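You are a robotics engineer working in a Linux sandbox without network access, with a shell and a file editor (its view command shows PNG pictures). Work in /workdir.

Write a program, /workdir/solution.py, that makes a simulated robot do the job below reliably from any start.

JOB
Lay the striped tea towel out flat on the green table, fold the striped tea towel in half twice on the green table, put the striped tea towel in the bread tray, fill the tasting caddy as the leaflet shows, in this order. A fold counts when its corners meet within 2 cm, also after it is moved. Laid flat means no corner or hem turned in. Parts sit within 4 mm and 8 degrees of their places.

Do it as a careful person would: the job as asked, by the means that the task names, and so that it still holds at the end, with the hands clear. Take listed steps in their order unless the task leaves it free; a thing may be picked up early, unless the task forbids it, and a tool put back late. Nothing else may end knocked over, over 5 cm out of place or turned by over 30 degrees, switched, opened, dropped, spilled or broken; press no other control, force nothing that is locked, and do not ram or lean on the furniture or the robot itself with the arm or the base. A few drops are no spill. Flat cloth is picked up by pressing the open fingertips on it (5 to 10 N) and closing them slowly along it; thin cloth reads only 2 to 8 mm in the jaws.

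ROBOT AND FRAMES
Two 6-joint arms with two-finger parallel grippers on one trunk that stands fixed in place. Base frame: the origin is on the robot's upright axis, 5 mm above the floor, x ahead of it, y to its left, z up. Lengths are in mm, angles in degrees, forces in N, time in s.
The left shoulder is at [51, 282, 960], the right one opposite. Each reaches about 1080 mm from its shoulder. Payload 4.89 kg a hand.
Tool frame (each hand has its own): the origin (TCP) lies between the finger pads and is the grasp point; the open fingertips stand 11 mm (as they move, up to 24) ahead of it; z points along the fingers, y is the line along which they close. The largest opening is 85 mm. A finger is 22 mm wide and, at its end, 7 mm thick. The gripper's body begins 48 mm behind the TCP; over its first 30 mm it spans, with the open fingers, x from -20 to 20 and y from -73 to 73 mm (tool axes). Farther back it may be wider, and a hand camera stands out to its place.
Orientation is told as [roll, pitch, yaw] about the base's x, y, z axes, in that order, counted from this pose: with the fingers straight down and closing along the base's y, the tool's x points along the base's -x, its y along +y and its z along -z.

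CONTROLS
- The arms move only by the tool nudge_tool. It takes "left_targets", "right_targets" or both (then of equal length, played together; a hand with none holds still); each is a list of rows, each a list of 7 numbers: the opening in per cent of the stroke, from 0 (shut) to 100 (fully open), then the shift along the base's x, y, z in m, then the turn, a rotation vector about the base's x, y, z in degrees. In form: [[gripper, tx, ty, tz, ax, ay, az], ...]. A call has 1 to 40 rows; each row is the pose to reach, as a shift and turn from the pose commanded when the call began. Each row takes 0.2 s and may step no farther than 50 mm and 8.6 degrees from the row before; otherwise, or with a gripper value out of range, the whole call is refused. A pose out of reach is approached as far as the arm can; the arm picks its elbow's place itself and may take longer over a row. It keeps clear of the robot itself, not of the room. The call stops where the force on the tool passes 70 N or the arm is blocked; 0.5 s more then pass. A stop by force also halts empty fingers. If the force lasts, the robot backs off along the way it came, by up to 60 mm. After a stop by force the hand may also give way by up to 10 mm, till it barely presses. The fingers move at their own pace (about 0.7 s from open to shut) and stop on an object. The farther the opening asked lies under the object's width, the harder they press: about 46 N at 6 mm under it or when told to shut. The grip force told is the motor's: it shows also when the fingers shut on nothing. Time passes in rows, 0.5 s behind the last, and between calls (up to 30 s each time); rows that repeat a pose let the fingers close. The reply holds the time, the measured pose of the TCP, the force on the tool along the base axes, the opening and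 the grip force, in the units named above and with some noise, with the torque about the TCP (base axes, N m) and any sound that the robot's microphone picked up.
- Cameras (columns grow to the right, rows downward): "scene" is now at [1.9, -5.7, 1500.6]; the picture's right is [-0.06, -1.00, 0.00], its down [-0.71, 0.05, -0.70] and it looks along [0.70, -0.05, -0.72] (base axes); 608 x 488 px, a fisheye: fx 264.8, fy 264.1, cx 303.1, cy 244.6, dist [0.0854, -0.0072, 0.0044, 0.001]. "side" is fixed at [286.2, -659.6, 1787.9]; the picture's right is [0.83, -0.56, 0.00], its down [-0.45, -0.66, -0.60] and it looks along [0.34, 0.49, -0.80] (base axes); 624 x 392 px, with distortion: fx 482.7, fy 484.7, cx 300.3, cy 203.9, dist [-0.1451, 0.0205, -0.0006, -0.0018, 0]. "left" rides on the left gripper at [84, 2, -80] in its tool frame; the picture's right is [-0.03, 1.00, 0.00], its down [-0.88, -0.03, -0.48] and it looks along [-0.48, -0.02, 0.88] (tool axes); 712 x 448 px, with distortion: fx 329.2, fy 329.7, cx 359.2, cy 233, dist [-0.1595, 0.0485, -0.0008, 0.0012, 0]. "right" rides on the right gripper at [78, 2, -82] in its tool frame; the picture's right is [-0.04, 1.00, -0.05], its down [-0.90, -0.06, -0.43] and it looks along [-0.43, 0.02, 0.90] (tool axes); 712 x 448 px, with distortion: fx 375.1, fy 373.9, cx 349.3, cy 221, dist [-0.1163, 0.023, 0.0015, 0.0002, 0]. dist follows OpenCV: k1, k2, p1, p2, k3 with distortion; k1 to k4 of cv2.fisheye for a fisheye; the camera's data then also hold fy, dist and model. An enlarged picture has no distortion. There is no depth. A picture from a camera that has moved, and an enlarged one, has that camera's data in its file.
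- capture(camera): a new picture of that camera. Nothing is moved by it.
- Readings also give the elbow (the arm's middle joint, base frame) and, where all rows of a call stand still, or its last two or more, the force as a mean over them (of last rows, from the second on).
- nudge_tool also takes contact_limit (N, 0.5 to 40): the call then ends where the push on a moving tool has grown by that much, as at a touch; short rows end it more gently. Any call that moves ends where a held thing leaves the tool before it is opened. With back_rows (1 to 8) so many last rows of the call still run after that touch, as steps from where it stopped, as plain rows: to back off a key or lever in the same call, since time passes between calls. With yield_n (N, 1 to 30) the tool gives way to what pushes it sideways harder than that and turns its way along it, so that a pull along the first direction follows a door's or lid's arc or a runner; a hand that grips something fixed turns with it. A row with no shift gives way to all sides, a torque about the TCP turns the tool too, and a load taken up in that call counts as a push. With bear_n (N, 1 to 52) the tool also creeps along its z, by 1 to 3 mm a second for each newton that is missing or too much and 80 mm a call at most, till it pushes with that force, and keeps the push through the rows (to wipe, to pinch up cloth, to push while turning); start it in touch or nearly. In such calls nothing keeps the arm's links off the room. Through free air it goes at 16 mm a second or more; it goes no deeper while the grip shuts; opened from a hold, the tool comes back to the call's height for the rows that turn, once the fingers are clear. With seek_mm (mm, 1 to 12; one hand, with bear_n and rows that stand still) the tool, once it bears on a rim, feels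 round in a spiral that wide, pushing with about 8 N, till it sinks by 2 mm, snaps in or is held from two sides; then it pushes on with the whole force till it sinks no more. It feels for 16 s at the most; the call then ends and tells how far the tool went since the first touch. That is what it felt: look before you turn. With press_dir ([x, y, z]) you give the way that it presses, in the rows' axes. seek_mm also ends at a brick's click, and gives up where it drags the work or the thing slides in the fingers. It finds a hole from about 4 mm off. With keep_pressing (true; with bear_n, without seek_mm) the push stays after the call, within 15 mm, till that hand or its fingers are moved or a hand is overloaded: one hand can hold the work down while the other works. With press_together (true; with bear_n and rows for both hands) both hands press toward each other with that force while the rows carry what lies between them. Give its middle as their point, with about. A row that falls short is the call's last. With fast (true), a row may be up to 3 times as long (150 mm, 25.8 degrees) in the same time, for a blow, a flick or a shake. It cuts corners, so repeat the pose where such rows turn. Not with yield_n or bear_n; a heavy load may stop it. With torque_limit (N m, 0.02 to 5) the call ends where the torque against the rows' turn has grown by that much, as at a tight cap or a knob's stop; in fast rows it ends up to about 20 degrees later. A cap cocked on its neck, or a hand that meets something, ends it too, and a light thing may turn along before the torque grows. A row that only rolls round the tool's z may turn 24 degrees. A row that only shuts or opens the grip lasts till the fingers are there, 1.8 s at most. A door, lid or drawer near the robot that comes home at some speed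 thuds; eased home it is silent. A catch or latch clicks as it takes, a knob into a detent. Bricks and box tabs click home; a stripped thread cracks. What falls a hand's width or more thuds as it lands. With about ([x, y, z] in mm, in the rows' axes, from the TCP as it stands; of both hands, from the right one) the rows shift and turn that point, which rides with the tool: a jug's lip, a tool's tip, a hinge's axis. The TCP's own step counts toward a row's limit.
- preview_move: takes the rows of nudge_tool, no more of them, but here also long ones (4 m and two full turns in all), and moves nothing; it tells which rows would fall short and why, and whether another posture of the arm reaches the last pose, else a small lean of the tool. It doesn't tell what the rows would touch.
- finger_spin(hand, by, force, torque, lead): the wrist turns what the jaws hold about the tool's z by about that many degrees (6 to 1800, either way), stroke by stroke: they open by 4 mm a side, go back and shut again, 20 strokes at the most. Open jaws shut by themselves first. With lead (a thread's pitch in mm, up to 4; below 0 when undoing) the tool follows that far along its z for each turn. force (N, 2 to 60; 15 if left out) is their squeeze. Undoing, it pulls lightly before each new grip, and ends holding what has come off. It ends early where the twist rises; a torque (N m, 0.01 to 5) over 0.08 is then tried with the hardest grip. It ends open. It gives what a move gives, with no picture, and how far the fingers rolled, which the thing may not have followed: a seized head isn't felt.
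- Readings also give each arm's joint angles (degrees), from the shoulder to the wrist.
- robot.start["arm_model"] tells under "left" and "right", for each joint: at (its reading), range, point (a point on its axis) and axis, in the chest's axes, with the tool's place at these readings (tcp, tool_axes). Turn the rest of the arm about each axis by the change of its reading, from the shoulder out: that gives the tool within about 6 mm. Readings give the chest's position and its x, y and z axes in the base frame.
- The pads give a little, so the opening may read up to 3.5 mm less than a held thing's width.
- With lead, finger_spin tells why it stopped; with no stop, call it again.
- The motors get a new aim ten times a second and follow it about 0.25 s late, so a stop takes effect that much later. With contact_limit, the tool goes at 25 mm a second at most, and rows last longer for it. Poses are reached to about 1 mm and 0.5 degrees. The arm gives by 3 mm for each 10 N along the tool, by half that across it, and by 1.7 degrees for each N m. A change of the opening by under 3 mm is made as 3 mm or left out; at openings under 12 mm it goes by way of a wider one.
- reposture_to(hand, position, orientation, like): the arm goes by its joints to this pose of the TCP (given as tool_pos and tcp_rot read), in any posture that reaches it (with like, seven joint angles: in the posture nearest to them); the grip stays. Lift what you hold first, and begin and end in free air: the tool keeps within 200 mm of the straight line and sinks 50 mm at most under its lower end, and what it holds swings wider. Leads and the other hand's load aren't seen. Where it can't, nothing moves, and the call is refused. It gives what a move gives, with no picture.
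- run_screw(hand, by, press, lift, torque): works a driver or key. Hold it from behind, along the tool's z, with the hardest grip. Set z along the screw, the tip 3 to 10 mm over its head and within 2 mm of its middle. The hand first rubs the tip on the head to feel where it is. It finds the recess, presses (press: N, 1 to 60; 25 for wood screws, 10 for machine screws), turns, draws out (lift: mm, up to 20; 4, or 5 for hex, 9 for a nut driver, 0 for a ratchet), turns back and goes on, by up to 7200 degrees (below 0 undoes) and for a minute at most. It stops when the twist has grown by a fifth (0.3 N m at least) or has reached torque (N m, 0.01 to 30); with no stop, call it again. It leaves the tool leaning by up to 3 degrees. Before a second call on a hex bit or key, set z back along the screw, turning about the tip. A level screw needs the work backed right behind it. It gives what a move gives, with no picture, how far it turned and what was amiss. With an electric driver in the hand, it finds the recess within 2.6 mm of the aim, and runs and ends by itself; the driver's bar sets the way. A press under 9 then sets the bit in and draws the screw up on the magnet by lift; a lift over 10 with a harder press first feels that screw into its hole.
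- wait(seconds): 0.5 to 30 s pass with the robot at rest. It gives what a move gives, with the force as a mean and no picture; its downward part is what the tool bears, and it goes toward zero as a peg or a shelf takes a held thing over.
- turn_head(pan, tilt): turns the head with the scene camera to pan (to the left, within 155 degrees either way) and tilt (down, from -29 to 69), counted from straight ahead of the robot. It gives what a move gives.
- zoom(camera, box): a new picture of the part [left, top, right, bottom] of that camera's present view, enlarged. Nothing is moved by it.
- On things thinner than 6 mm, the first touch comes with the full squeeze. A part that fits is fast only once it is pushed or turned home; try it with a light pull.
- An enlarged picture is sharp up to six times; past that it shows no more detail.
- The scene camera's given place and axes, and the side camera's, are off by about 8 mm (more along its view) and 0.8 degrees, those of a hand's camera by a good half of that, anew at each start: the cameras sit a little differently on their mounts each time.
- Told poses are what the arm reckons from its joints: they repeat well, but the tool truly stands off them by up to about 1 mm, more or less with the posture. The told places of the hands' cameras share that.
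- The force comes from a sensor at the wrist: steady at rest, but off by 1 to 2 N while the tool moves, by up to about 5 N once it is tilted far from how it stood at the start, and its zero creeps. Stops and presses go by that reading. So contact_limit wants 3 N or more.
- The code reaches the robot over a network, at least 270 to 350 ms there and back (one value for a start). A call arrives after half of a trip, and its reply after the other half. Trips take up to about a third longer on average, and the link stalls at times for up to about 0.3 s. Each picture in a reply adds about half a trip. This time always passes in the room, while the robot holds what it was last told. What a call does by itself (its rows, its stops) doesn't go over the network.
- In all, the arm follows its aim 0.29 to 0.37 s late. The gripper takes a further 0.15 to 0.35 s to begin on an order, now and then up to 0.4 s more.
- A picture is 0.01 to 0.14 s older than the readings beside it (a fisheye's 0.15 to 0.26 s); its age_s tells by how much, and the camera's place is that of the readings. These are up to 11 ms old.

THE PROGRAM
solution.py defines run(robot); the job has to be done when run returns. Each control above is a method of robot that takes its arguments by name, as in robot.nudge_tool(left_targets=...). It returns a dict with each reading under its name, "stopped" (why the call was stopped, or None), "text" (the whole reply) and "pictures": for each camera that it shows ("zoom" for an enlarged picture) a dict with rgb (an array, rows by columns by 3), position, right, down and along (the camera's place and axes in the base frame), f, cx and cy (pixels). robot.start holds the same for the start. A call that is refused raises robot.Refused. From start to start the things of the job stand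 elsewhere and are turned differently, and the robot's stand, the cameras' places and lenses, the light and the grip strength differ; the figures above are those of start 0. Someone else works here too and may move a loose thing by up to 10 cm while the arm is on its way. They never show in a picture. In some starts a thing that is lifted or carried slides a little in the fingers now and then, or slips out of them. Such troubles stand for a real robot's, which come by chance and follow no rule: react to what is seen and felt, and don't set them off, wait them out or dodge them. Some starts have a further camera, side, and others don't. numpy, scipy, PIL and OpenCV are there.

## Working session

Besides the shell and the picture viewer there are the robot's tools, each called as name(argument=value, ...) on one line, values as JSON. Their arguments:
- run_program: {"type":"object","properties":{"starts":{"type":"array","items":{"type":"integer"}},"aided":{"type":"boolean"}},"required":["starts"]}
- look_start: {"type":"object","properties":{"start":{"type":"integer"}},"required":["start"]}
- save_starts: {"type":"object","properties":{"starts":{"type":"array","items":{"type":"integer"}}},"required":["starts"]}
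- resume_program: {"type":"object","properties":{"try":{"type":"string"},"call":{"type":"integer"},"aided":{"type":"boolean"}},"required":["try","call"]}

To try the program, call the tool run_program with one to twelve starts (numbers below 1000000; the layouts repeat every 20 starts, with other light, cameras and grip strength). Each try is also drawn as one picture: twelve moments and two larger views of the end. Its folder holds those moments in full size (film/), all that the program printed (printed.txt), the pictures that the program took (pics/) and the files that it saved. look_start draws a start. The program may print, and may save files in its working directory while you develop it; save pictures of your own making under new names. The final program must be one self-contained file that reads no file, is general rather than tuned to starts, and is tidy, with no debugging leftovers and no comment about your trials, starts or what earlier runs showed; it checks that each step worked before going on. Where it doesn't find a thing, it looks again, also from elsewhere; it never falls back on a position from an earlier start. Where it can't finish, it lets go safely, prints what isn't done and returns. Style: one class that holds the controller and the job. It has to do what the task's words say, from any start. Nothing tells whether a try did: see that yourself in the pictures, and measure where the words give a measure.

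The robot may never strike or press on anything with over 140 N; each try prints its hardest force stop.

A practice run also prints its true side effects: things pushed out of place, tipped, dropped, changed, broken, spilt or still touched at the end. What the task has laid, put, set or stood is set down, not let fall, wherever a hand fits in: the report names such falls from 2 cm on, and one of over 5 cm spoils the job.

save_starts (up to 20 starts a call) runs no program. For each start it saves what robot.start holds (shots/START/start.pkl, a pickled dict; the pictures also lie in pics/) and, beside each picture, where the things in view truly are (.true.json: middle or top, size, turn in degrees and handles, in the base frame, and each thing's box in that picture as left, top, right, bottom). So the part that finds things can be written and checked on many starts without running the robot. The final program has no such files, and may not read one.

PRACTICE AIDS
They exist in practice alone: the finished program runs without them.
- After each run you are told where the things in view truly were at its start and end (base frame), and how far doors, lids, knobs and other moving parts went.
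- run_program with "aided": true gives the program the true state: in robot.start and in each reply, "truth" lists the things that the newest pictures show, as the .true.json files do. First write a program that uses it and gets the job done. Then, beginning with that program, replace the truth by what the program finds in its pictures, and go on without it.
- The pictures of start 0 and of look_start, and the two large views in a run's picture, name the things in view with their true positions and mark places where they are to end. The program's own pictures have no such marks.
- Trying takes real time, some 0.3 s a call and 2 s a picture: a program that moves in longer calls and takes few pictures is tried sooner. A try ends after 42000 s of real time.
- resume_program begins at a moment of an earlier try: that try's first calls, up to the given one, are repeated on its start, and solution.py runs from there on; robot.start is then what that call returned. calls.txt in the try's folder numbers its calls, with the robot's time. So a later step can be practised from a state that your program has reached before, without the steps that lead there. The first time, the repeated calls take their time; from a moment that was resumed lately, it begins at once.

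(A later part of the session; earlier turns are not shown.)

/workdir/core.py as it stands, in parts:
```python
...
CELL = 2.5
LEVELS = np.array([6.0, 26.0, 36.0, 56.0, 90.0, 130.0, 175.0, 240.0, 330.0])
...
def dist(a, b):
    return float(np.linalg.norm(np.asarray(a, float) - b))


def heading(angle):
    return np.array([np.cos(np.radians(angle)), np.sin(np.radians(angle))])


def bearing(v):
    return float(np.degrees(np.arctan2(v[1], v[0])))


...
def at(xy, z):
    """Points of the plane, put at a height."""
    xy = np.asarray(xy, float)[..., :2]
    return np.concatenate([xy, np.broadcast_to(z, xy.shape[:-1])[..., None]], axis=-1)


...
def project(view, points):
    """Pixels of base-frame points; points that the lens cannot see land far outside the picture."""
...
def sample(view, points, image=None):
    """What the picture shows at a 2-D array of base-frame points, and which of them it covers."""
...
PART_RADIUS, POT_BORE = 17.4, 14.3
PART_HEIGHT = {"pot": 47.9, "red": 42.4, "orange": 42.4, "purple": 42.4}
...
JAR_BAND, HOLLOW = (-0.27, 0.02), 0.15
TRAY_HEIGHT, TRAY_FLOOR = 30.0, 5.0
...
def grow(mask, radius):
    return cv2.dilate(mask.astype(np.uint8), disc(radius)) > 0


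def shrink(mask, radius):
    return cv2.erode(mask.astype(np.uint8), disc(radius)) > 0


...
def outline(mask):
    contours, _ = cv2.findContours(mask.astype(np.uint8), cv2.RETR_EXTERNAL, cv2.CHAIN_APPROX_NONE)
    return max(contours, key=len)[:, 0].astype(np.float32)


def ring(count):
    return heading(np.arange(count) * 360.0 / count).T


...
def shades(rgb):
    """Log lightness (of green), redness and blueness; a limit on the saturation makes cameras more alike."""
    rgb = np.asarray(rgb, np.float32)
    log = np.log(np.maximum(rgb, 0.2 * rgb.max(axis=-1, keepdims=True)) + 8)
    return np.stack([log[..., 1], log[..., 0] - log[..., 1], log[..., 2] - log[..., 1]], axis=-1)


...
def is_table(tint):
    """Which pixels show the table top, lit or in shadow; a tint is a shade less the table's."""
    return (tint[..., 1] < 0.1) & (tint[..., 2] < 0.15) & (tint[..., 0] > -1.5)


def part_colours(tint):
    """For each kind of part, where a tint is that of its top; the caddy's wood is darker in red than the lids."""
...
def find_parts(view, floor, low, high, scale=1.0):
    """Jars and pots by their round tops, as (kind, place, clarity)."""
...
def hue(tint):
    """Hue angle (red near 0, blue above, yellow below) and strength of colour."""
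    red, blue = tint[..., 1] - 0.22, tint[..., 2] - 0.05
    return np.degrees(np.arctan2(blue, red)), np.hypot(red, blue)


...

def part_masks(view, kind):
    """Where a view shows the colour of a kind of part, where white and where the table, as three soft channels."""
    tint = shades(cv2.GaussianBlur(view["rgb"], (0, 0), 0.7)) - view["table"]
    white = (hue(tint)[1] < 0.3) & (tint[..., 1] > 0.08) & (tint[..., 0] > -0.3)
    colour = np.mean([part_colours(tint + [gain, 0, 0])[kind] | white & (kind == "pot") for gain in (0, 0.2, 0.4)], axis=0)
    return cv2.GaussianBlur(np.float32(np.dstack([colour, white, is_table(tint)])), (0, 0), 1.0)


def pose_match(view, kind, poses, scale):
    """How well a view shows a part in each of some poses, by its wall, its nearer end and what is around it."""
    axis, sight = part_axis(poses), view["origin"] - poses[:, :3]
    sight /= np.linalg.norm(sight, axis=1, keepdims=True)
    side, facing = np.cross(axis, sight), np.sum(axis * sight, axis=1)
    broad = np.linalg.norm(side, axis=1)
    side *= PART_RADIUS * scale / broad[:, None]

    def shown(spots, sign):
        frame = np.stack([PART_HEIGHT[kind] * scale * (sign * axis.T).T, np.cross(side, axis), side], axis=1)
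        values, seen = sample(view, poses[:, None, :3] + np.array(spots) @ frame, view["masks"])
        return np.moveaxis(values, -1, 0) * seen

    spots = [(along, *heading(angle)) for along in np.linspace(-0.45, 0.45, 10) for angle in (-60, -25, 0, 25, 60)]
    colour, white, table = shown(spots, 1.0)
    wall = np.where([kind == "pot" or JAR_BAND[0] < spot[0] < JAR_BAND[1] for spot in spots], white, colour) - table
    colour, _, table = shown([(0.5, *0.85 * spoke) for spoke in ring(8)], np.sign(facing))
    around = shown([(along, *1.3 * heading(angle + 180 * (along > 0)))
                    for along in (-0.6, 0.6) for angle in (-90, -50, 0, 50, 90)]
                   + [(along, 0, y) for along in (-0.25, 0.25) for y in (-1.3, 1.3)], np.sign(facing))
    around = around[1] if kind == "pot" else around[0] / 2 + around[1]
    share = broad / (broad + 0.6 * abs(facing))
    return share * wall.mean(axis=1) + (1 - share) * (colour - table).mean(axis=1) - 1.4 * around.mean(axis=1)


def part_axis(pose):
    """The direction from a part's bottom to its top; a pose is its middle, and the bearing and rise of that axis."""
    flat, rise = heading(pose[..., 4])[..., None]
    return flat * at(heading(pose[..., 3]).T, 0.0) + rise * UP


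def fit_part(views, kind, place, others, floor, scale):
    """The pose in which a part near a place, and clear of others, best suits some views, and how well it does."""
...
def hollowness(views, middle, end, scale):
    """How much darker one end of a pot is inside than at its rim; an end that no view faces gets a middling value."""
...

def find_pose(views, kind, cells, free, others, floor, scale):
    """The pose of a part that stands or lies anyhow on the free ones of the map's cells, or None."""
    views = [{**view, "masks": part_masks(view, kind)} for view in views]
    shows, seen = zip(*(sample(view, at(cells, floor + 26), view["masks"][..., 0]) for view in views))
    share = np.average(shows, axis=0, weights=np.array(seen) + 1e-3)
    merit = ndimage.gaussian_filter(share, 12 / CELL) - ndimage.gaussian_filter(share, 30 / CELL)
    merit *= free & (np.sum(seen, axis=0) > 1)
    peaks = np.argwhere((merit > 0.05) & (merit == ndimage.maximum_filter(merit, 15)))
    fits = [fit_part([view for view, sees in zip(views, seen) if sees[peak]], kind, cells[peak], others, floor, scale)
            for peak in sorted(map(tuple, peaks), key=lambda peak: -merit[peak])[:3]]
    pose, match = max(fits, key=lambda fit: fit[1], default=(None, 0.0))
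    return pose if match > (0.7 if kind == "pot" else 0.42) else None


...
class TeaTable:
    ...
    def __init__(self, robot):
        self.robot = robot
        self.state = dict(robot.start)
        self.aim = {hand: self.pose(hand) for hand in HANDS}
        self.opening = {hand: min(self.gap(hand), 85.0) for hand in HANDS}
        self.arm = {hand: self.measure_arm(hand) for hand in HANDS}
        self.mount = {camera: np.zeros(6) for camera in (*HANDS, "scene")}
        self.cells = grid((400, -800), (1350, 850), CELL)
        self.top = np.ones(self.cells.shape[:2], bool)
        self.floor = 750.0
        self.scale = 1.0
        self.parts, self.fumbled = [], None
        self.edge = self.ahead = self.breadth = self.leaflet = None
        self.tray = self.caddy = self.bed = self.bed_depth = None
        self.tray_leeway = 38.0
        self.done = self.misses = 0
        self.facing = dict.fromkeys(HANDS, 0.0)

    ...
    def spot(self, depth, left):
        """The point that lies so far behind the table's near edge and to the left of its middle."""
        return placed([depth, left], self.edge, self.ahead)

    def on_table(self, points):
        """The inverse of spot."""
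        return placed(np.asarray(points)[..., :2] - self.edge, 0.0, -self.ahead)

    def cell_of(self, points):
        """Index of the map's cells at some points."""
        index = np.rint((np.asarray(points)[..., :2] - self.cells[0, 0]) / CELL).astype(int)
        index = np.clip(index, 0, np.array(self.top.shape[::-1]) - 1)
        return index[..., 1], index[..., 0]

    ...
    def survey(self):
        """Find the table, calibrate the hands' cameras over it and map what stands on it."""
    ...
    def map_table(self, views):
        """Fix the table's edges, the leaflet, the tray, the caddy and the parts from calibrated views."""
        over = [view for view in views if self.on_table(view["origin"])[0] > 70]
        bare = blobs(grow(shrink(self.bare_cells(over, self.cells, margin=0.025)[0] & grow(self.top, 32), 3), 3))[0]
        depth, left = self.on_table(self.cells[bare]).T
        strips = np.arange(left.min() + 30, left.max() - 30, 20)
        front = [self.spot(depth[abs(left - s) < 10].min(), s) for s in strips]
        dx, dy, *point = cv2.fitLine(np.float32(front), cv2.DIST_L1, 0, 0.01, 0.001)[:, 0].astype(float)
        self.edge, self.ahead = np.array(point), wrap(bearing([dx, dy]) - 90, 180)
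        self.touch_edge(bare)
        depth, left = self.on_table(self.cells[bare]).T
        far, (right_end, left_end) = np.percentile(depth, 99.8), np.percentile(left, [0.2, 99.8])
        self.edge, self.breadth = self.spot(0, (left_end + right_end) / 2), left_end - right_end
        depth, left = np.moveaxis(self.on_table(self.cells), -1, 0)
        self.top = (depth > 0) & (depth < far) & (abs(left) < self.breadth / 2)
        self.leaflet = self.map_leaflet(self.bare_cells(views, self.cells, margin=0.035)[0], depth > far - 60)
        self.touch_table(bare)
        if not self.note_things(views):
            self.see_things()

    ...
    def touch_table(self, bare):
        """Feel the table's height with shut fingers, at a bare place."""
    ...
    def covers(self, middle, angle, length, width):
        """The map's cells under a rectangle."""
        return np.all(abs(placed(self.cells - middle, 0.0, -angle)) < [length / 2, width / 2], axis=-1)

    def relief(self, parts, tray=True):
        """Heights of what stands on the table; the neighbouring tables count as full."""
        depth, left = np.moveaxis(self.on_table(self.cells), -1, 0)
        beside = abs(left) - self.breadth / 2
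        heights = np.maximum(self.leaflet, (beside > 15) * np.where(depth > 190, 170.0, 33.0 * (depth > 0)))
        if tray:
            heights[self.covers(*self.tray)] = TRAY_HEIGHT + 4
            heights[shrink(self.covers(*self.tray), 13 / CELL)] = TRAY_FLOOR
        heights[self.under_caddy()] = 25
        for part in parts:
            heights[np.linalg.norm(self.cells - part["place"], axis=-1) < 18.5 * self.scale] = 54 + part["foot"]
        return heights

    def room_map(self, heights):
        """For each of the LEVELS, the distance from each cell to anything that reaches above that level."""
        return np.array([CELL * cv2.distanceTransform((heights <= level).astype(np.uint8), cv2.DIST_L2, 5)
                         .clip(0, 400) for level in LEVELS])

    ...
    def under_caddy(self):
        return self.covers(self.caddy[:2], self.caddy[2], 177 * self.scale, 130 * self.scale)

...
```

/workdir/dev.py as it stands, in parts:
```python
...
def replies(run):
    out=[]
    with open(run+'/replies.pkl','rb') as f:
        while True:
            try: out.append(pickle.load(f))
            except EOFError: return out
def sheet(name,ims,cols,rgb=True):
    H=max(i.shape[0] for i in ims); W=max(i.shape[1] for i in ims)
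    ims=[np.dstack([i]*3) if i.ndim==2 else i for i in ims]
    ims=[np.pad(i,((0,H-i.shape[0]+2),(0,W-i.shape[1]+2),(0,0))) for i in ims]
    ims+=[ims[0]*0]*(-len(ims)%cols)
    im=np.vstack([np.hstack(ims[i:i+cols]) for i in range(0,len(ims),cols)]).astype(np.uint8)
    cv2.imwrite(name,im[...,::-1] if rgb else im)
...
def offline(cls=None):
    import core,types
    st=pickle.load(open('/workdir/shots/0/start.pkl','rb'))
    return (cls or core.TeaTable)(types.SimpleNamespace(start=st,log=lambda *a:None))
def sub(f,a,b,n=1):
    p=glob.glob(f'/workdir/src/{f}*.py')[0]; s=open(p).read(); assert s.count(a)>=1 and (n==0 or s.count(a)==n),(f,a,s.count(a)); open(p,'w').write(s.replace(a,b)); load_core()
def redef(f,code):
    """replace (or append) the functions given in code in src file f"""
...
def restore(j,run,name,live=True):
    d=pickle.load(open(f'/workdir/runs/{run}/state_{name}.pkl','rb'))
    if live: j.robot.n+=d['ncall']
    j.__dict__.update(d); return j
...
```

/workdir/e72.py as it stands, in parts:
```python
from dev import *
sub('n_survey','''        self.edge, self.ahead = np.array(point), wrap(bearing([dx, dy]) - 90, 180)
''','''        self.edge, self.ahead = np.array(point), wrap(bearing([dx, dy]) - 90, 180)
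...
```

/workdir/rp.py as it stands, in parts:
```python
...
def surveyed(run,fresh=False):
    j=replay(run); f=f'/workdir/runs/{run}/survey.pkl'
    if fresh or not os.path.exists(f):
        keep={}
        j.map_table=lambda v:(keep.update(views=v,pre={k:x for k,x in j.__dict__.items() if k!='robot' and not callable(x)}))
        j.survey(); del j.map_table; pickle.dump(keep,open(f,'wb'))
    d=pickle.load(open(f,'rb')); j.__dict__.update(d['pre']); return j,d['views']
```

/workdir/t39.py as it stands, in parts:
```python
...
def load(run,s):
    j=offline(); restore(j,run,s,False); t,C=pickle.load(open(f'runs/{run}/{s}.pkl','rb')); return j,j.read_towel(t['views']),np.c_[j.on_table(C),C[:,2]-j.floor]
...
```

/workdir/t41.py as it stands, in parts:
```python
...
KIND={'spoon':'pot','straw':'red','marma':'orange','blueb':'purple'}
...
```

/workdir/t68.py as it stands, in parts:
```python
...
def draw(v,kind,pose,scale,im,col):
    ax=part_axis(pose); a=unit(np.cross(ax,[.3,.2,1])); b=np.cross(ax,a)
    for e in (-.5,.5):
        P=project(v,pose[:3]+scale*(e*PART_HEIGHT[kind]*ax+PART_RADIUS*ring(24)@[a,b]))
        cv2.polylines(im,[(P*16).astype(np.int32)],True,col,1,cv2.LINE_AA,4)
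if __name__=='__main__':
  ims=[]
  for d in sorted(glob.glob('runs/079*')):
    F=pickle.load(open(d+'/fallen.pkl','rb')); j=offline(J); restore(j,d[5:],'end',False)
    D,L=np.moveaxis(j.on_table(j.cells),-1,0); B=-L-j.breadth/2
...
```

```bash
cd /workdir && cat > e80.py <<'E'
from dev import *
redef('c_things','''
def part_masks(view, kind):
    """Four soft channels of a view: where it shows a kind of part's colour, white and the table, and its lightness."""
    tint = shades(cv2.GaussianBlur(view["rgb"], (0, 0), 0.7)) - view["table"]
    white = (hue(tint)[1] < 0.3) & (tint[..., 1] > 0.08) & (tint[..., 0] > -0.3)
    colour = np.mean([part_colours(tint + [gain, 0, 0])[kind] | white & (kind == "pot") for gain in (0, 0.2, 0.4)], axis=0)
    return cv2.GaussianBlur(np.float32(np.dstack([colour, white, is_table(tint), tint[..., 0]])), (0, 0), 1.0)


def pose_match(view, kind, poses, scale, edge):
    """How well a view shows a part in each of some poses, by its wall, its nearer end and what is around it.

    White around it counts against a pose, unless the lightness steps within a distance, edge, of its outline.
    """
    axis, sight = part_axis(poses), view["origin"] - poses[:, :3]
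    sight /= np.linalg.norm(sight, axis=1, keepdims=True)
    side, facing = np.cross(axis, sight), np.sum(axis * sight, axis=1)
    broad = np.linalg.norm(side, axis=1)
    side *= PART_RADIUS * scale / broad[:, None]

    def shown(spots, sign):
        frame = np.stack([PART_HEIGHT[kind] * scale * (sign * axis.T).T, np.cross(side, axis), side], axis=1)
        values, seen = sample(view, poses[:, None, :3] + np.array(spots) @ frame, view["masks"])
        return np.moveaxis(values, -1, 0) * seen

    def rim(beyond):
        reach, bulge = 0.5 + beyond / PART_HEIGHT[kind], 1 + beyond / PART_RADIUS
        return shown([(end * reach, *-end * bulge * heading(angle)) for end in (-1, 1) for angle in range(-85, 86, 34)]
                     + [(along, 0, y) for along in (-0.3, 0, 0.3) for y in (-bulge, bulge)], np.sign(facing))

    spots = [(along, *heading(angle)) for along in np.linspace(-0.45, 0.45, 10) for angle in (-60, -25, 0, 25, 60)]
    colour, white, table, _ = shown(spots, 1.0)
    wall = np.where([kind == "pot" or JAR_BAND[0] < spot[0] < JAR_BAND[1] for spot in spots], white, colour) - table
    colour, _, table, _ = shown([(0.5, *0.85 * spoke) for spoke in ring(8)], np.sign(facing))
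    around = np.tensordot([0.5 * (kind != "pot"), 1, 0, 0], rim(4.8), 1)
    if edge:
        around *= np.exp(-((rim(edge)[3] - rim(-edge)[3]) / 0.06) ** 2)
    share = broad / (broad + 0.6 * abs(facing))
    return share * wall.mean(axis=1) + (1 - share) * (colour - table).mean(axis=1) - 1.4 * around.mean(axis=1)


def fit_part(views, poses, edge, kind, others, floor, scale):
    """Improve on some poses of a part, clear of other parts; tell the one that best suits the views, and how well."""
    chance = np.random.default_rng(0)
    for spread in (2, 1.5, 1, 0.7, 0) if edge else (6, 5, 4, 3, 2, 1.5, 1, 0.7, 0):
        match = np.mean([pose_match(view, kind, poses, scale, edge * (1 + spread / 2)) for view in views], axis=0)
        match -= (poses[:, 2] < floor + 14) + sum(np.linalg.norm(poses[:, :2] - other, axis=1) < 28 for other in others)
        best = poses[np.argsort(-match)[:100]]
        poses = np.vstack([best, np.resize(best, (2000, 5)) + spread * chance.normal(0, [1, 1, 1, 4, 4], (2000, 5))])
    middle, axis = poses[0, :3], part_axis(poses[0])
    if kind == "pot":
        axis = max((axis, -axis), key=lambda end: hollowness(views, middle, end, scale))
    return np.array([*middle, bearing(axis), np.degrees(np.arcsin(axis[2]))]), match.max()


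def find_pose(views, kind, cells, green, white, others, floor, scale):
    """The pose of a part that is anyhow on some green cells of the map, or lies on some white ones, or None."""
    views = [{**view, "masks": part_masks(view, kind)} for view in views]
    guesses = [*guess_by_colour(views, cells, green, floor), *guess_by_outline(views, cells, white, floor, kind, scale)]
    fits = [fit_part(*guess, kind, others, floor, scale) for guess in guesses]
    pose, match = max(fits, key=lambda fit: fit[1], default=(None, 0.0))
    return pose if match > (0.7 if kind == "pot" else 0.42) else None
''')
sub('c_things','def find_pose(','''def peaks(merit, least):
    """The cells at the three highest peaks of a map."""
    found = np.argwhere((merit > least) & (merit == ndimage.maximum_filter(merit, 15)))
    return sorted(map(tuple, found), key=lambda peak: -merit[peak])[:3]


def guess_by_colour(views, cells, free, floor):
    """For the patches of a part's colour: the views that see one, poses of all sorts around it, and no edge."""
    shows, seen = zip(*(sample(view, at(cells, floor + 26), view["masks"][..., 0]) for view in views))
    share = np.average(shows, axis=0, weights=np.array(seen) + 1e-3)
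    merit = ndimage.gaussian_filter(share, 12 / CELL) - ndimage.gaussian_filter(share, 30 / CELL)
    scatter = np.random.default_rng(0).uniform([-24, -24, 16, -180, -90], [24, 24, 42, 180, 90], (15000, 5))
    for peak in peaks(merit * (free & (np.sum(seen, axis=0) > 1)), 0.05):
        yield [view for view, sees in zip(views, seen) if sees[peak]], scatter + [*cells[peak], floor, 0, 0], 0.0


def guess_by_outline(views, cells, free, floor, kind, scale):
    """For the likeliest outlines of a lying part: the views that see one, its pose, and the width of an edge."""
    seen = np.array([shrink(sample(view, at(cells, floor + 26))[1], 18 / CELL) for view in views])
    tried = free & (seen.sum(axis=0) > 1) & np.all(np.indices(free.shape) % 2, axis=0)
    bearings = range(0, 360, 15)
    poses, match = at(cells, floor + PART_RADIUS * scale) @ np.eye(3, 5), np.zeros((len(bearings), *free.shape))
    for (view, sees), (merit, angle) in itertools.product(zip(views, seen & tried), zip(match, bearings)):
        if sees.any():
            merit[sees] += pose_match(view, kind, poses[sees] + [0, 0, 0, angle, 0], scale, 2.5)
    for peak in peaks(match.max(axis=0) / np.maximum(seen.sum(axis=0), 1), 0.5):
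        pose = poses[peak] + [0, 0, 0, bearings[match.argmax(axis=0)[peak]], 0]
        yield [view for view, sees in zip(views, seen) if sees[peak]], pose[None], 1.0


def find_pose(''')
sub('m_motion','self.edge = self.ahead = self.breadth = self.leaflet = None','self.edge = self.ahead = self.breadth = self.leaflet = self.verge = self.neighbours = None')
sub('n_survey','''        self.touch_table(bare)
''','''        self.neighbours = (abs(left) > self.breadth / 2) * np.where(depth > 190, 170.0, 33.0 * (depth > 0))
        self.verge = (abs(left + self.breadth / 2 + 50) < 75) & (depth > 0) & (depth < 460 + left + self.breadth / 2)
        self.touch_table(bare)
''')
redef('n_survey','''
    def relief(self, parts, tray=True):
        """Heights of what stands on the table and on the neighbouring tables."""
        beside = abs(self.on_table(self.cells)[..., 1]) - self.breadth / 2
        heights = np.maximum(self.leaflet, (beside > 15) * self.neighbours)
        if tray:
            heights[self.covers(*self.tray)] = TRAY_HEIGHT + 4
            heights[shrink(self.covers(*self.tray), 13 / CELL)] = TRAY_FLOOR
        heights[self.under_caddy()] = 25
        for part in parts:
            heights[np.linalg.norm(self.cells - part["place"], axis=-1) < 18.5 * self.scale] = 54 + part["foot"]
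        return heights
''')
sub('n_survey','''    def room_map(''','''    def carve(self, views):
        """The neighbouring tables count as full, but for the space on the verge through which a view shows a bare top."""
        for view in views:
            bare = part_masks(view, "pot")[..., 1:3].sum(axis=-1)
            for level in LEVELS[:5]:
                shows, seen = sample(view, at(self.cells, self.floor + level), bare)
                self.neighbours[shrink(seen & (shows > 0.6), 1) & self.verge & (self.neighbours > level)] = level

    def room_map(''')
E
sed -n 60,70p dev.py; python3 e80.py && python3 dev.py; cat > t69.py <<'E'
from dj import *
from t41 import KIND
from t68 import draw
import core
def extend(j):
    depth,left=np.moveaxis(j.on_table(j.cells),-1,0); self=j
    src=open('/workdir/src/n_survey.py').read()
    for l in src.split('\n'):
        if l.strip().startswith(('self.neighbours =','self.verge =')): exec(l.strip())
LOG=[]
_f=core.fit_part
def fp(*a):
    o=_f(*a); LOG.append((a[2],o)); return o
core.fit_part=fp
def test(j,V,k,others,t,tag):
    LOG.clear(); t0=time.time()
    free=~grow((j.leaflet>0)|j.covers(*j.tray),6)&np.all([np.linalg.norm(j.cells-o,axis=-1)>28 for o in others],axis=0)
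    p=find_pose(V,k,j.cells,free&j.top,free&j.verge,others,j.floor,j.scale)
    tr=[f"{'E' if e else 'C'}{m:.2f}/e{dist(q[:3],t['centre']):.0f}/r{q[4]:.0f}" for e,(q,m) in LOG if dist(q[:3],t['centre'])<15]
    fa=[max([m for e,(q,m) in LOG if dist(q[:3],t['centre'])>=15 and bool(e)==E]+[0]) for E in (False,True)]
    bad=p is None or dist(p[:3],t['centre'])>5 or abs(p[4]-90+t['tilt'])>20
    return f" | {tag} {' '.join(tr)} f {fa[0]:.2f} {fa[1]:.2f} {time.time()-t0:.0f}s"+(' NONE' if p is None else ' BAD' if bad else ''),p
if __name__=='__main__':
  ims=[]
  for d in sorted(glob.glob(f'runs/{sys.argv[1]}*')):
    F=pickle.load(open(d+'/fallen.pkl','rb')); j=offline(J); restore(j,d[5:],'end',False); extend(j)
    T=[t for t in [r for n,k,r in replies(d) if r.get('truth') and len([t for t in r['truth'] if t['name'][:5] in KIND])>=5][-1]['truth'] if t['name'][:5] in KIND]
    for t in T:
        k=KIND[t['name'][:5]]; others=[np.array(o['centre'][:2]) for o in T if o is not t]
        s=f"{d[-3:]} {k} {(j.on_table(np.array(t['centre']))+[0,j.breadth/2]).round()} rise {90-t['tilt']}"
        s+=test(j,F['views']+F.get('border',[]),k,others,t,'all')[0]
        for V in [V for u,V in F['fine'] if dist(u['centre'],t['centre'])<10][:1]:
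            a,p=test(j,V,k,others,t,'fine'); s+=a
            if p is not None:
              for v in V:
                im=v['rgb'].copy(); draw(v,k,p,j.scale,im,(0,0,255)); c=project(v,p[:3]); e=project(v,p[:3]+30*part_axis(p)); cv2.line(im,tuple(c.astype(int)),tuple(e.astype(int)),(255,0,255))
                ims.append(cv2.resize(cv2.getRectSubPix(im,(110,110),tuple(c)),None,fx=1.4,fy=1.4))
        print(s,flush=True)
  sheet(f'v/{sys.argv[2]}.png',ims,12)
E
python3 t69.py 079 a > a.out & python3 t69.py 060 b > b.out; wait; cat a.out b.out
```

```text
    im=np.ascontiguousarray(im); cv2.putText(im,str(t),p,0,.55,(255,0,255),2); return im
def offline(cls=None):
    import core,types
    st=pickle.load(open('/workdir/shots/0/start.pkl','rb'))
    return (cls or core.TeaTable)(types.SimpleNamespace(start=st,log=lambda *a:None))
def sub(f,a,b,n=1):
    p=glob.glob(f'/workdir/src/{f}*.py')[0]; s=open(p).read(); assert s.count(a)>=1 and (n==0 or s.count(a)==n),(f,a,s.count(a)); open(p,'w').write(s.replace(a,b)); load_core()
def redef(f,code):
    """replace (or append) the functions given in code in src file f"""
    import re
    p=glob.glob(f'/workdir/src/{f}*.py')[0]; s=open(p).read()
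101 red [305. -33.] rise 0 | all E0.81/e2/r-11 f 0.12 0.00 10s | fine E0.83/e2/r-3 f 0.21 0.00 2s
101 pot [424. -33.] rise 90 | all E0.41/e12/r6 f 0.68 0.56 9s NONE | fine E0.41/e10/r-42 f 0.49 0.43 4s NONE
101 orange [104. 149.] rise 90 | all C0.67/e2/r87 f 0.14 0.00 7s
101 pot [242. -24.] rise 0 | all E0.87/e1/r-2 f 0.68 0.56 10s | fine E0.94/e1/r-1 f 0.61 0.52 4s
101 purple [164. -36.] rise 0 | all E0.91/e1/r-13 f 0.17 0.00 7s | fine E0.87/e2/r-10 f 0.17 0.00 3s
101 pot [414.  64.] rise 90 | all C0.80/e3/r76 f 0.55 0.56 10s
102 red [281. -41.] rise 0 | all E0.79/e1/r-15 f 0.18 0.00 10s | fine E0.77/e2/r-7 f 0.19 0.00 2s
102 pot [131. -78.] rise 0 | all E0.71/e1/r-0 f 0.61 0.41 10s | fine E0.88/e1/r2 f 0.51 0.39 4s
102 orange [ 22. -92.] rise 0 | all E0.64/e4/r-9 f 0.21 0.00 10s | fine E0.69/e1/r-13 f 0.11 0.46 4s
102 pot [398. 122.] rise 90 | all C0.89/e3/r83 f 0.61 0.41 11s
102 purple [ 99. 144.] rise 90 | all C0.70/e1/r82 f 0.14 0.00 8s
102 pot [143. 126.] rise -1 | all C0.88/e1/r-2 f 0.61 0.41 10s | fine C0.95/e0/r-2 f 0.53 0.51 4s
104 red [357. -61.] rise 0 | all E0.73/e2/r-18 f 0.24 0.00 10s | fine E0.77/e3/r-3 f 0.29 0.00 4s
104 pot [298. 389.] rise 90 | all C0.77/e3/r79 f 0.70 0.45 9s
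104 orange [360.  61.] rise 90 | all C0.80/e1/r87 f 0.21 0.00 11s
104 pot [125.  27.] rise 90 | all C0.54/e7/r84 f 0.70 0.45 10s NONE
104 purple [122. -50.] rise 0 | all E0.92/e2/r-8 f 0.13 0.00 9s | fine E0.86/e1/r-11 f 0.19 0.00 4s
104 pot [246. -19.] rise 0 | all E0.77/e1/r-1 f 0.70 0.45 10s | fine E0.77/e5/r-1 f 0.58 0.00 4s
106 red [ 75. 211.] rise 90 | all C0.68/e1/r85 f 0.21 0.00 10s
106 pot [386. -13.] rise 0 | all E0.73/e2/r4 f 0.61 0.54 10s | fine C0.23/e2/r7 E0.80/e0/r-1 f 0.58 0.38 5s
106 orange [142.  -6.] rise 90 | all C0.18/e3/r74 f 0.24 0.00 11s NONE | fine C0.16/e1/r88 f 0.27 0.00 4s NONE
106 pot [229. -20.] rise 0 | all E0.88/e1/r2 f 0.61 0.54 11s | fine E0.87/e1/r3 f 0.46 0.50 4s
106 purple [319. -45.] rise 0 | all E0.85/e2/r-10 f 0.13 0.00 9s | fine E0.85/e2/r-6 f 0.20 0.00 3s
106 pot [80. 64.] rise 90 | all C0.62/e5/r76 f 0.50 0.54 12s NONE
108 red [139. -32.] rise 0 | all E0.80/e1/r-12 f 0.13 0.00 11s | fine E0.76/e1/r-9 f 0.20 0.00 4s
108 pot [339. -16.] rise 0 | all E0.84/e0/r2 f 0.45 0.34 12s | fine E0.85/e1/r3 f 0.47 0.47 5s
108 orange [ 61. -12.] rise 0 | all C0.11/e4/r-20 E0.72/e2/r-4 f 0.19 0.00 12s | fine C0.28/e3/r-12 E0.76/e2/r-10 f 0.20 0.00 5s
108 pot [404. 247.] rise 90 | all C0.76/e4/r76 f 0.45 0.34 11s
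108 purple [ 44. 101.] rise 90 | all C0.58/e3/r79 f 0.09 0.00 10s
108 pot [272.  -3.] rise 0 | all E0.92/e1/r-3 f 0.45 0.00 11s | fine C0.36/e3/r-32 E0.90/e2/r0 f 0.60 0.00 4s
110 red [188. -38.] rise 0 | all E0.64/e1/r-15 f 0.19 0.00 9s | fine E0.63/e3/r-10 f 0.20 0.00 3s
110 pot [ 94. -31.] rise 0 | all E0.75/e3/r1 f 0.47 0.50 11s | fine E0.74/e2/r-3 f 0.24 0.00 4s
110 orange [110.  69.] rise 90 | all C0.67/e2/r89 f 0.12 0.00 9s
110 pot [350. -16.] rise 0 | all E0.80/e2/r-5 f 0.47 0.50 12s | fine C0.18/e7/r26 E0.90/e2/r1 f 0.24 0.52 5s
110 purple [287.  -6.] rise 0 | all C0.12/e1/r-14 E0.77/e3/r-12 f 0.14 0.00 9s | fine C0.10/e1/r-15 E0.77/e2/r-13 f 0.17 0.00 4s
110 pot [ 61. 193.] rise 90 | all C0.66/e6/r78 f 0.47 0.50 11s NONE
t81 red [262.  54.] rise -21 | all C0.69/e2/r-27 f 0.00 0.00 6s | fine C0.71/e2/r-25 f 0.15 0.00 4s
t81 pot [272. 279.] rise 0 | all C0.92/e1/r2 f 0.70 0.69 6s
t81 orange [106. 120.] rise 0 | all C0.52/e2/r-8 f 0.15 0.00 6s
t81 pot [363. 127.] rise 90 | all C0.76/e4/r76 f 0.70 0.69 6s
t81 purple [107.  75.] rise 90 | all C0.71/e4/r78 f 0.17 0.00 5s
t81 pot [417.  67.] rise 90 | all C0.78/e4/r74 f 0.70 0.69 6s
t82 red [366.  61.] rise 90 | all C0.71/e5/r81 f 0.20 0.00 5s
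t82 pot [374. 203.] rise 90 | all C0.78/e6/r74 f 0.67 0.00 5s BAD
t82 orange [250. 264.] rise 0 | all C0.73/e5/r-13 f 0.25 0.00 4s BAD | fine C0.69/e2/r-4 f 0.25 0.00 2s
t82 pot [399. 124.] rise 90 | all C0.78/e7/r73 f 0.67 0.00 5s BAD
t82 purple [289. 168.] rise 26 | all C0.88/e2/r16 f 0.16 0.00 5s | fine C0.85/e1/r20 f 0.24 0.00 3s
t82 pot [290. 291.] rise 0 | all C0.91/e4/r8 f 0.67 0.00 6s | fine C0.94/e2/r-3 f 0.61 0.00 2s
t83 red [307. 296.] rise 90 | all C0.62/e1/r79 f 0.20 0.00 6s
t83 pot [ 62. 123.] rise 0 | all C0.90/e2/r2 f 0.68 0.53 6s
t83 orange [384. 132.] rise 90 | all C0.82/e1/r87 f 0.17 0.48 6s
t83 pot [122. 186.] rise 90 | all C0.65/e5/r74 f 0.68 0.53 6s NONE
t83 purple [261. 299.] rise 0 | all C0.75/e1/r-6 f 0.17 0.00 5s
t83 pot [49. 67.] rise 90 | all  f 0.68 0.53 6s NONE
t84 red [148. 150.] rise 0 | all C0.80/e1/r-6 f 0.15 0.00 6s | fine C0.78/e1/r-5 f 0.32 0.00 3s
t84 pot [265. 316.] rise 90 | all C0.75/e5/r79 f 0.65 0.00 6s
t84 orange [179. 246.] rise 0 | all C0.78/e2/r-15 f 0.02 0.00 4s | fine C0.79/e2/r-5 f 0.00 0.00 2s
t84 pot [126.  27.] rise 90 | all C0.56/e9/r81 f 0.65 0.00 6s NONE
t84 purple [377. 150.] rise 90 | all C0.83/e2/r83 f 0.18 0.00 4s
t84 pot [220. 131.] rise -18 | all C0.97/e1/r-15 f 0.65 0.00 6s | fine C0.99/e1/r-20 f 0.76 0.47 3s
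t85 red [371. 314.] rise 90 | all C0.60/e2/r86 f 0.00 0.00 7s
t85 pot [ 82. 248.] rise 0 | all C0.91/e4/r-2 f 0.44 0.62 8s
t85 orange [266. 176.] rise -19 | all C0.80/e3/r-24 f 0.17 0.00 5s | fine C0.77/e3/r-22 f 0.14 0.00 3s
t85 pot [356. 152.] rise 90 | all C0.78/e6/r78 f 0.44 0.62 8s BAD
t85 purple [150. 129.] rise 0 | all C0.65/e2/r-6 f 0.14 0.00 6s | fine C0.67/e3/r-2 f 0.16 0.00 3s
t85 pot [372.  72.] rise 90 | all C0.84/e5/r78 f 0.44 0.62 8s
t86 red [169. -63.] rise -90 | all  f 0.18 0.00 6s NONE
t86 pot [337. 265.] rise 90 | all C0.81/e4/r78 f 0.62 0.58 6s
t86 orange [345. 103.] rise 90 | all C0.87/e1/r88 f 0.22 0.00 6s
t86 pot [118. 255.] rise 90 | all C0.82/e5/r76 f 0.62 0.58 6s BAD
t86 purple [145.  83.] rise 0 | all C0.73/e4/r1 f 0.19 0.00 5s | fine C0.81/e1/r-6 f 0.00 0.00 2s
t86 pot [286. 260.] rise 0 | all C0.92/e1/r6 f 0.62 0.58 6s
t88 red [176. 259.] rise 90 | all C0.73/e1/r86 f 0.24 0.00 7s
t88 pot [254. 301.] rise 90 | all C0.78/e3/r79 f 0.37 0.57 7s
t88 orange [327. 261.] rise 90 | all C0.83/e2/r86 f 0.19 0.00 6s | fine C0.86/e2/r89 f 0.10 0.00 3s
t88 pot [256.  96.] rise 23 | all C0.95/e1/r-22 f 0.34 0.57 7s BAD | fine C0.97/e1/r23 f 0.38 0.53 4s
t88 purple [-6040. -7666.] rise -40 | all  f 0.16 0.00 6s NONE
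t88 pot [377. 134.] rise 90 | all C0.83/e5/r79 f 0.34 0.57 7s BAD
t90 red [325. 141.] rise 0 | all C0.75/e2/r-9 f 0.12 0.00 6s | fine C0.72/e2/r-5 f 0.26 0.00 3s
t90 pot [372.  71.] rise 90 | all C0.84/e4/r79 f 0.36 0.51 8s
t90 orange [218. 114.] rise -19 | all C0.72/e4/r-22 f 0.11 0.49 7s | fine C0.76/e0/r-29 f 0.07 0.00 3s
t90 pot [ 92. 163.] rise 0 | all C0.80/e1/r-7 f 0.36 0.51 8s | fine C0.81/e2/r2 f 0.49 0.00 3s
t90 purple [373. 317.] rise 90 | all C0.76/e1/r82 f 0.14 0.00 7s
t90 pot [ 62. 194.] rise 90 | all C0.62/e6/r68 f 0.36 0.51 8s NONE
```

View /workdir/v/a.png

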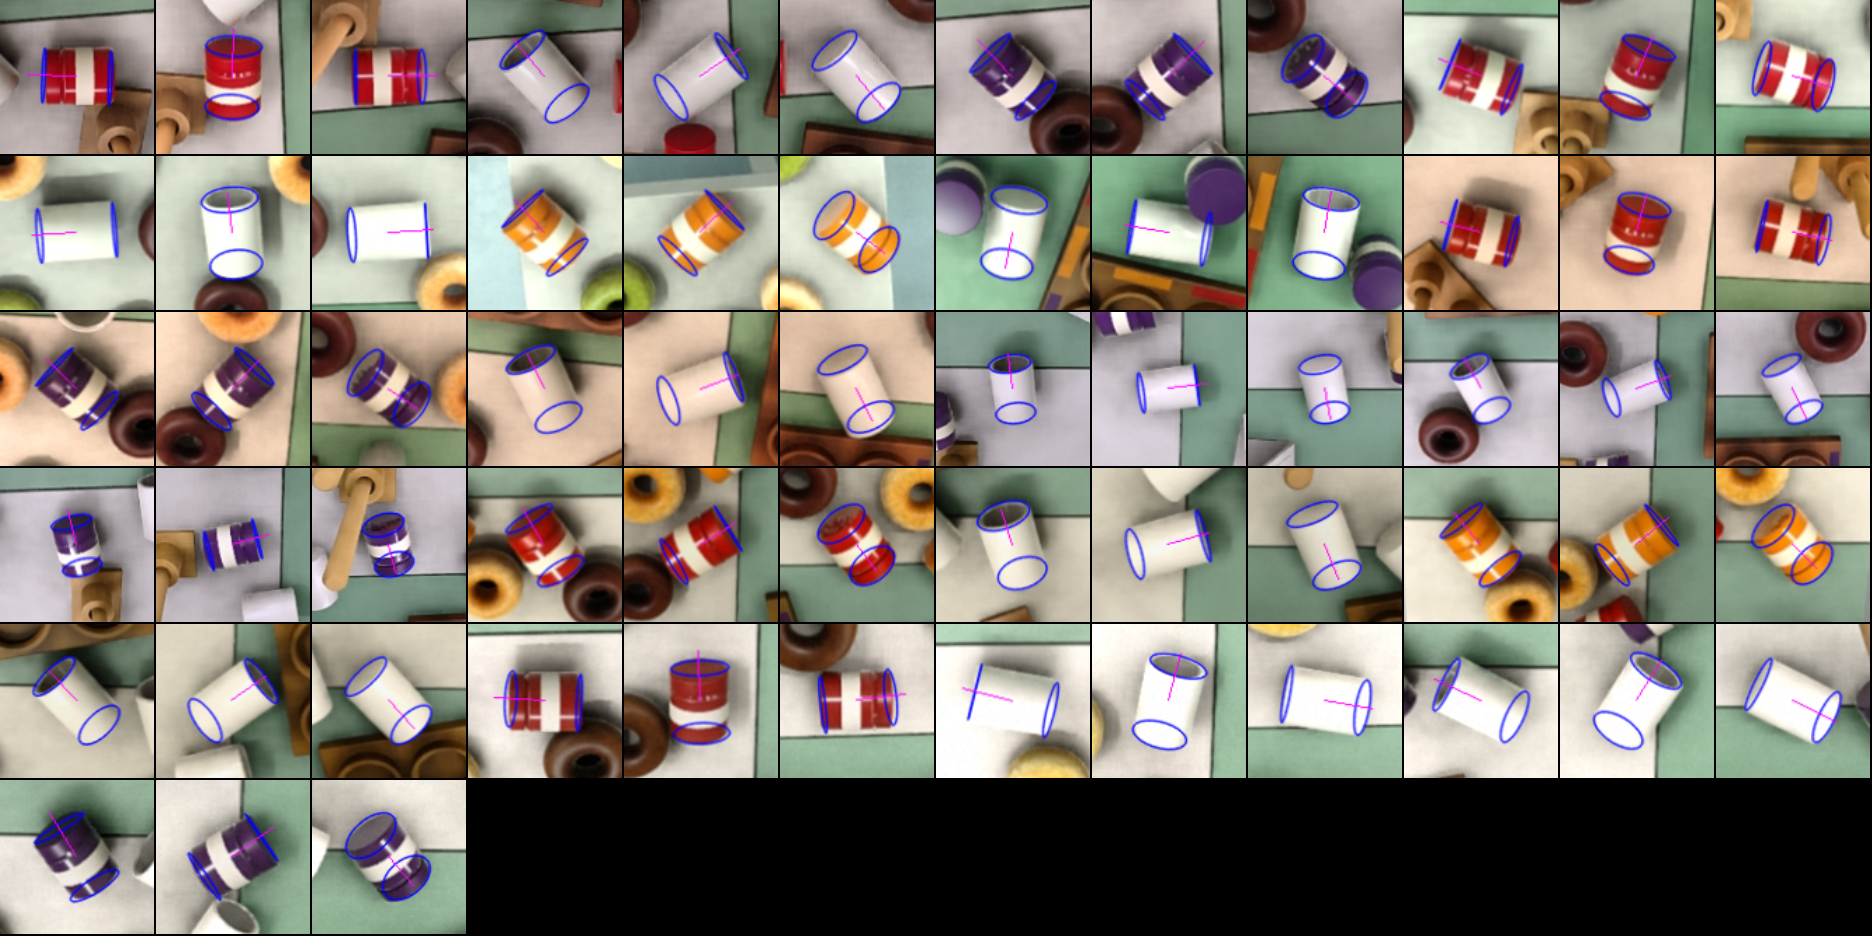

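```bash
cd /workdir && cat t64.py; cat > t70.py <<'E'
from rp import *
runs=sorted(os.path.dirname(f)[5:] for f in glob.glob('runs/*/survey.pkl'))[int(sys.argv[1])::2]
for run in runs:
    j,views=surveyed(run); j.see_things=lambda:None; j.note_things=lambda v:True
    j.map_table(views)
    c=j.cells[j.verge]; out=[]
    for v in views:
        for k,p,cl in find_parts(v,j.floor,c.min(0)-40,c.max(0)+40):
            if j.verge[j.cell_of(p)] and not j.top[j.cell_of(p)]: out.append((k,(j.on_table(p)+[0,j.breadth/2]).round().tolist(),round(cl,2)))
    print(run,out,flush=True)
E
python3 t70.py 0 > a.out & python3 t70.py 1 > b.out; wait; cat a.out b.out | grep -c start; cat a.out b.out | grep -v "\[\]"
```

```text
from rp import *
ims=[]
for f in sorted(glob.glob('runs/*/survey.pkl'),key=lambda f:int(f.split('start')[1].split('/')[0])):
    run=f.split('/')[1]; j,views=surveyed(run)
    j.note_things=lambda v:True
    keep={}
    def te(bare):
        keep['p']=np.array([j.spot(0,0)]); keep['a']=j.ahead; keep['b']=bare; P.touch_edge(j,bare)
    j.touch_edge=te
    j.map_table(views)
    print(run,'leaflet',(j.leaflet>0).sum(),'err',j.on_table(keep['p'])[0,0].round(1),round(keep['a']-j.ahead,2),round(j.breadth),round(j.on_table(j.cells[j.top])[:,0].max()))
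    ims.append(label(np.dstack([keep['b']*255,j.top*155,(j.leaflet>0)*255]).astype(np.uint8)[::-1].transpose(1,0,2)[::-1][::2,100:620:2],run[9:]))
sheet('v/a.png',ims,7)
52
059_start77 [('orange', [250.0, -115.0], 0.78), ('orange', [286.0, -84.0], 0.75), ('orange', [333.0, -46.0], 0.77)]
060_start85 [('orange', [168.0, -114.0], 0.98)]
066_start102 [('orange', [329.0, -58.0], 0.78)]
066_start94 [('orange', [224.0, -109.0], 0.88)]
066_start98 [('orange', [323.0, -63.0], 0.71), ('orange', [334.0, -57.0], 0.71)]
074_start113 [('orange', [254.0, -58.0], 0.72)]
074_start119 [('orange', [222.0, -122.0], 0.87)]
074_start121 [('orange', [79.0, -28.0], 0.74)]
074_start123 [('orange', [218.0, -120.0], 0.9)]
059_start76 [('orange', [384.0, -69.0], 0.72)]
059_start80 [('orange', [343.0, -80.0], 0.72)]
059_start89 [('orange', [87.0, -17.0], 0.71)]
060_start90 [('orange', [205.0, -109.0], 0.94)]
066_start93 [('orange', [257.0, -52.0], 0.7)]
066_start95 [('orange', [356.0, -76.0], 0.74)]
066_start99 [('orange', [324.0, -54.0], 0.7)]
073_start104 [('orange', [303.0, -84.0], 0.74)]
073_start106 [('orange', [190.0, -99.0], 0.9)]
```

```bash
cd /workdir && cat > e81.py <<'E'
from dev import *
redef('c_things','''
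def guess_by_outline(views, cells, free, floor, kind, scale):
    """For the likeliest outlines of a part on its wall or an end: the views that see one, its pose, an edge's width."""
    seen = np.array([shrink(sample(view, at(cells, floor + 26))[1], 18 / CELL) for view in views])
    tried = free & (seen.sum(axis=0) > 1) & np.all(np.indices(free.shape) % 2, axis=0)
    ways = ([(0, 0, PART_RADIUS * scale, angle, 0) for angle in range(0, 360, 15)]
            + [(0, 0, PART_HEIGHT[kind] * scale / 2, 0, rise) for rise in (90, -90)])
    feet, match = at(cells, floor) @ np.eye(3, 5), np.zeros((len(ways), *free.shape))
    for (view, sees), (merit, way) in itertools.product(zip(views, seen & tried), zip(match, ways)):
        if sees.any():
            merit[sees] += pose_match(view, kind, feet[sees] + way, scale, 2.5)
    for peak in peaks(match.max(axis=0) / np.maximum(seen.sum(axis=0), 1), 0.5):
        pose = feet[peak] + ways[match.argmax(axis=0)[peak]]
        yield [view for view, sees in zip(views, seen) if sees[peak]], pose[None], 1.0
''')
sub('c_things','''    colour, _, table, _ = shown([(0.5, *0.85 * spoke) for spoke in ring(8)], np.sign(facing))
''','''    colour, _, table, _ = shown([(0.5, *0.85 * spoke) for spoke in ring(8)], np.sign(facing))
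    end = (colour - table).mean(axis=1)
    if edge and kind != "pot":
        end -= 4 * shown([(0.5, *r * spoke) for r in (0.25, 0.6) for spoke in ring(6)], np.sign(facing))[3].std(axis=1) * abs(facing)
''')
sub('c_things','(1 - share) * (colour - table).mean(axis=1) -','(1 - share) * end -')
sub('c_things','''[(end * reach, *-end * bulge * heading(angle)) for end in (-1, 1)''','''[(way * reach, *-way * bulge * heading(angle)) for way in (-1, 1)''')
E
python3 e81.py; sed -i "s/    bad=p is None/    wh=[(j.on_table(q)+[0,j.breadth\/2]).round().tolist() for e,(q,m) in LOG if m==max(fa) and m>(.6 if k=='pot' else .35)]; tr+=list(map(str,wh))\n    bad=p is None/" t69.py
python3 t69.py 079 a > a.out & python3 t69.py 060 b > b.out; wait; cat a.out b.out | grep -v "pot.*rise 90"
```

```text
Still running in the background as job /tmp/bash_jobs.1000/25c48504f6a5 (pid 19250).
```

```bash
cat /tmp/bash_jobs.1000/25c48504f6a5/std* | grep "orange\|pot\|t86"
```

```text
101 orange [104. 149.] rise 90 | all C0.67/e2/r87 f 0.14 0.00 10s
101 pot [242. -24.] rise 0 | all E0.87/e1/r-2 [232.0, 491.0] f 0.68 0.53 12s | fine E0.94/e1/r-1 [468.0, 134.0] f 0.61 0.52 5s
102 pot [131. -78.] rise 0 | all E0.71/e1/r-0 [151.0, 316.0] f 0.61 0.44 13s | fine E0.88/e1/r2 f 0.51 0.39 7s
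102 orange [ 22. -92.] rise 0 | all E0.64/e3/r-9 f 0.21 0.00 13s | fine E0.68/e1/r-13 [319.0, -119.0] f 0.11 0.44 5s
102 pot [143. 126.] rise -1 | all C0.88/e1/r-2 [151.0, 316.0] f 0.61 0.44 13s | fine C0.95/e0/r-2 f 0.53 0.58 5s
104 orange [360.  61.] rise 90 | all C0.80/e1/r87 f 0.21 0.00 17s
104 pot [246. -19.] rise 0 | all E0.77/e1/r-1 [154.0, 344.0] f 0.70 0.45 15s | fine E0.77/e5/r-1 f 0.58 0.00 6s
106 pot [386. -13.] rise 0 | all E0.73/e2/r4 [249.0, 908.0] f 0.61 0.54 15s | fine C0.23/e2/r7 E0.80/e0/r-1 f 0.58 0.38 6s
106 orange [142.  -6.] rise 90 | all C0.18/e3/r74 E0.48/e2/r87 f 0.24 0.00 15s | fine C0.16/e1/r88 E0.68/e2/r87 f 0.27 0.00 6s
106 pot [229. -20.] rise 0 | all E0.88/e1/r2 [249.0, 908.0] f 0.61 0.54 15s | fine E0.87/e1/r3 f 0.46 0.50 5s
108 pot [339. -16.] rise 0 | all E0.84/e0/r2 f 0.45 0.34 16s | fine E0.85/e1/r3 f 0.47 0.47 7s
108 orange [ 61. -12.] rise 0 | all C0.11/e4/r-20 E0.71/e2/r-4 f 0.19 0.00 17s | fine C0.28/e3/r-12 E0.73/e2/r-8 f 0.20 0.00 7s
108 pot [272.  -3.] rise 0 | all E0.92/e1/r-3 f 0.45 0.00 14s | fine C0.36/e3/r-32 E0.90/e2/r0 f 0.60 0.00 6s
110 pot [ 94. -31.] rise 0 | all E0.75/e3/r1 f 0.47 0.50 12s | fine E0.74/e2/r-3 f 0.24 0.00 5s
110 orange [110.  69.] rise 90 | all C0.67/e2/r89 f 0.12 0.00 9s
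110 pot [350. -16.] rise 0 | all E0.80/e2/r-5 f 0.47 0.50 11s | fine C0.18/e7/r26 E0.90/e2/r1 f 0.24 0.52 5s
t81 pot [272. 279.] rise 0 | all C0.92/e1/r2 [249.0, 917.0] f 0.70 0.69 7s
t81 orange [106. 120.] rise 0 | all C0.52/e2/r-8 f 0.15 0.00 8s
t82 orange [250. 264.] rise 0 | all C0.73/e5/r-13 f 0.25 0.00 6s BAD | fine C0.69/e2/r-4 f 0.25 0.00 3s
t82 pot [290. 291.] rise 0 | all C0.91/e4/r8 [151.0, 318.0] f 0.67 0.00 7s | fine C0.94/e2/r-3 [152.0, 321.0] f 0.61 0.00 4s
t83 pot [ 62. 123.] rise 0 | all C0.90/e2/r2 [176.0, 358.0] f 0.68 0.53 8s
t83 orange [384. 132.] rise 90 | all C0.82/e1/r87 [54.0, -58.0] f 0.17 0.45 9s
t84 orange [179. 246.] rise 0 | all C0.78/e2/r-15 f 0.02 0.00 6s | fine C0.79/e2/r-5 f 0.00 0.00 2s
t84 pot [220. 131.] rise -18 | all C0.97/e1/r-15 [155.0, 348.0] f 0.65 0.00 8s | fine C0.99/e1/r-20 [156.0, 347.0] f 0.76 0.47 5s
t85 pot [ 82. 248.] rise 0 | all C0.91/e4/r-2 [43.0, -16.0] f 0.44 0.62 13s
t85 orange [266. 176.] rise -19 | all C0.80/e3/r-24 f 0.17 0.00 9s | fine C0.77/e3/r-22 f 0.14 0.00 5s
t86 red [169. -63.] rise -90 | all  f 0.18 0.00 10s NONE
t86 orange [345. 103.] rise 90 | all C0.87/e1/r88 f 0.22 0.00 8s
t86 purple [145.  83.] rise 0 | all C0.73/e4/r1 f 0.19 0.00 7s | fine C0.81/e1/r-6 f 0.00 0.00 3s
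t86 pot [286. 260.] rise 0 | all C0.92/e1/r6 [251.0, 505.0] f 0.62 0.58 9s
t88 orange [327. 261.] rise 90 | all C0.83/e2/r86 f 0.19 0.00 9s | fine C0.86/e2/r89 f 0.10 0.00 3s
t88 pot [256.  96.] rise 23 | all C0.95/e1/r-22 f 0.34 0.57 9s BAD | fine C0.97/e1/r23 f 0.38 0.53 5s
t90 orange [218. 114.] rise -19 | all C0.72/e4/r-22 [120.0, -91.0] f 0.11 0.49 9s | fine C0.76/e0/r-29 f 0.07 0.00 4s
t90 pot [ 92. 163.] rise 0 | all C0.80/e1/r-7 f 0.36 0.51 11s | fine C0.81/e2/r2 f 0.49 0.00 3s
```

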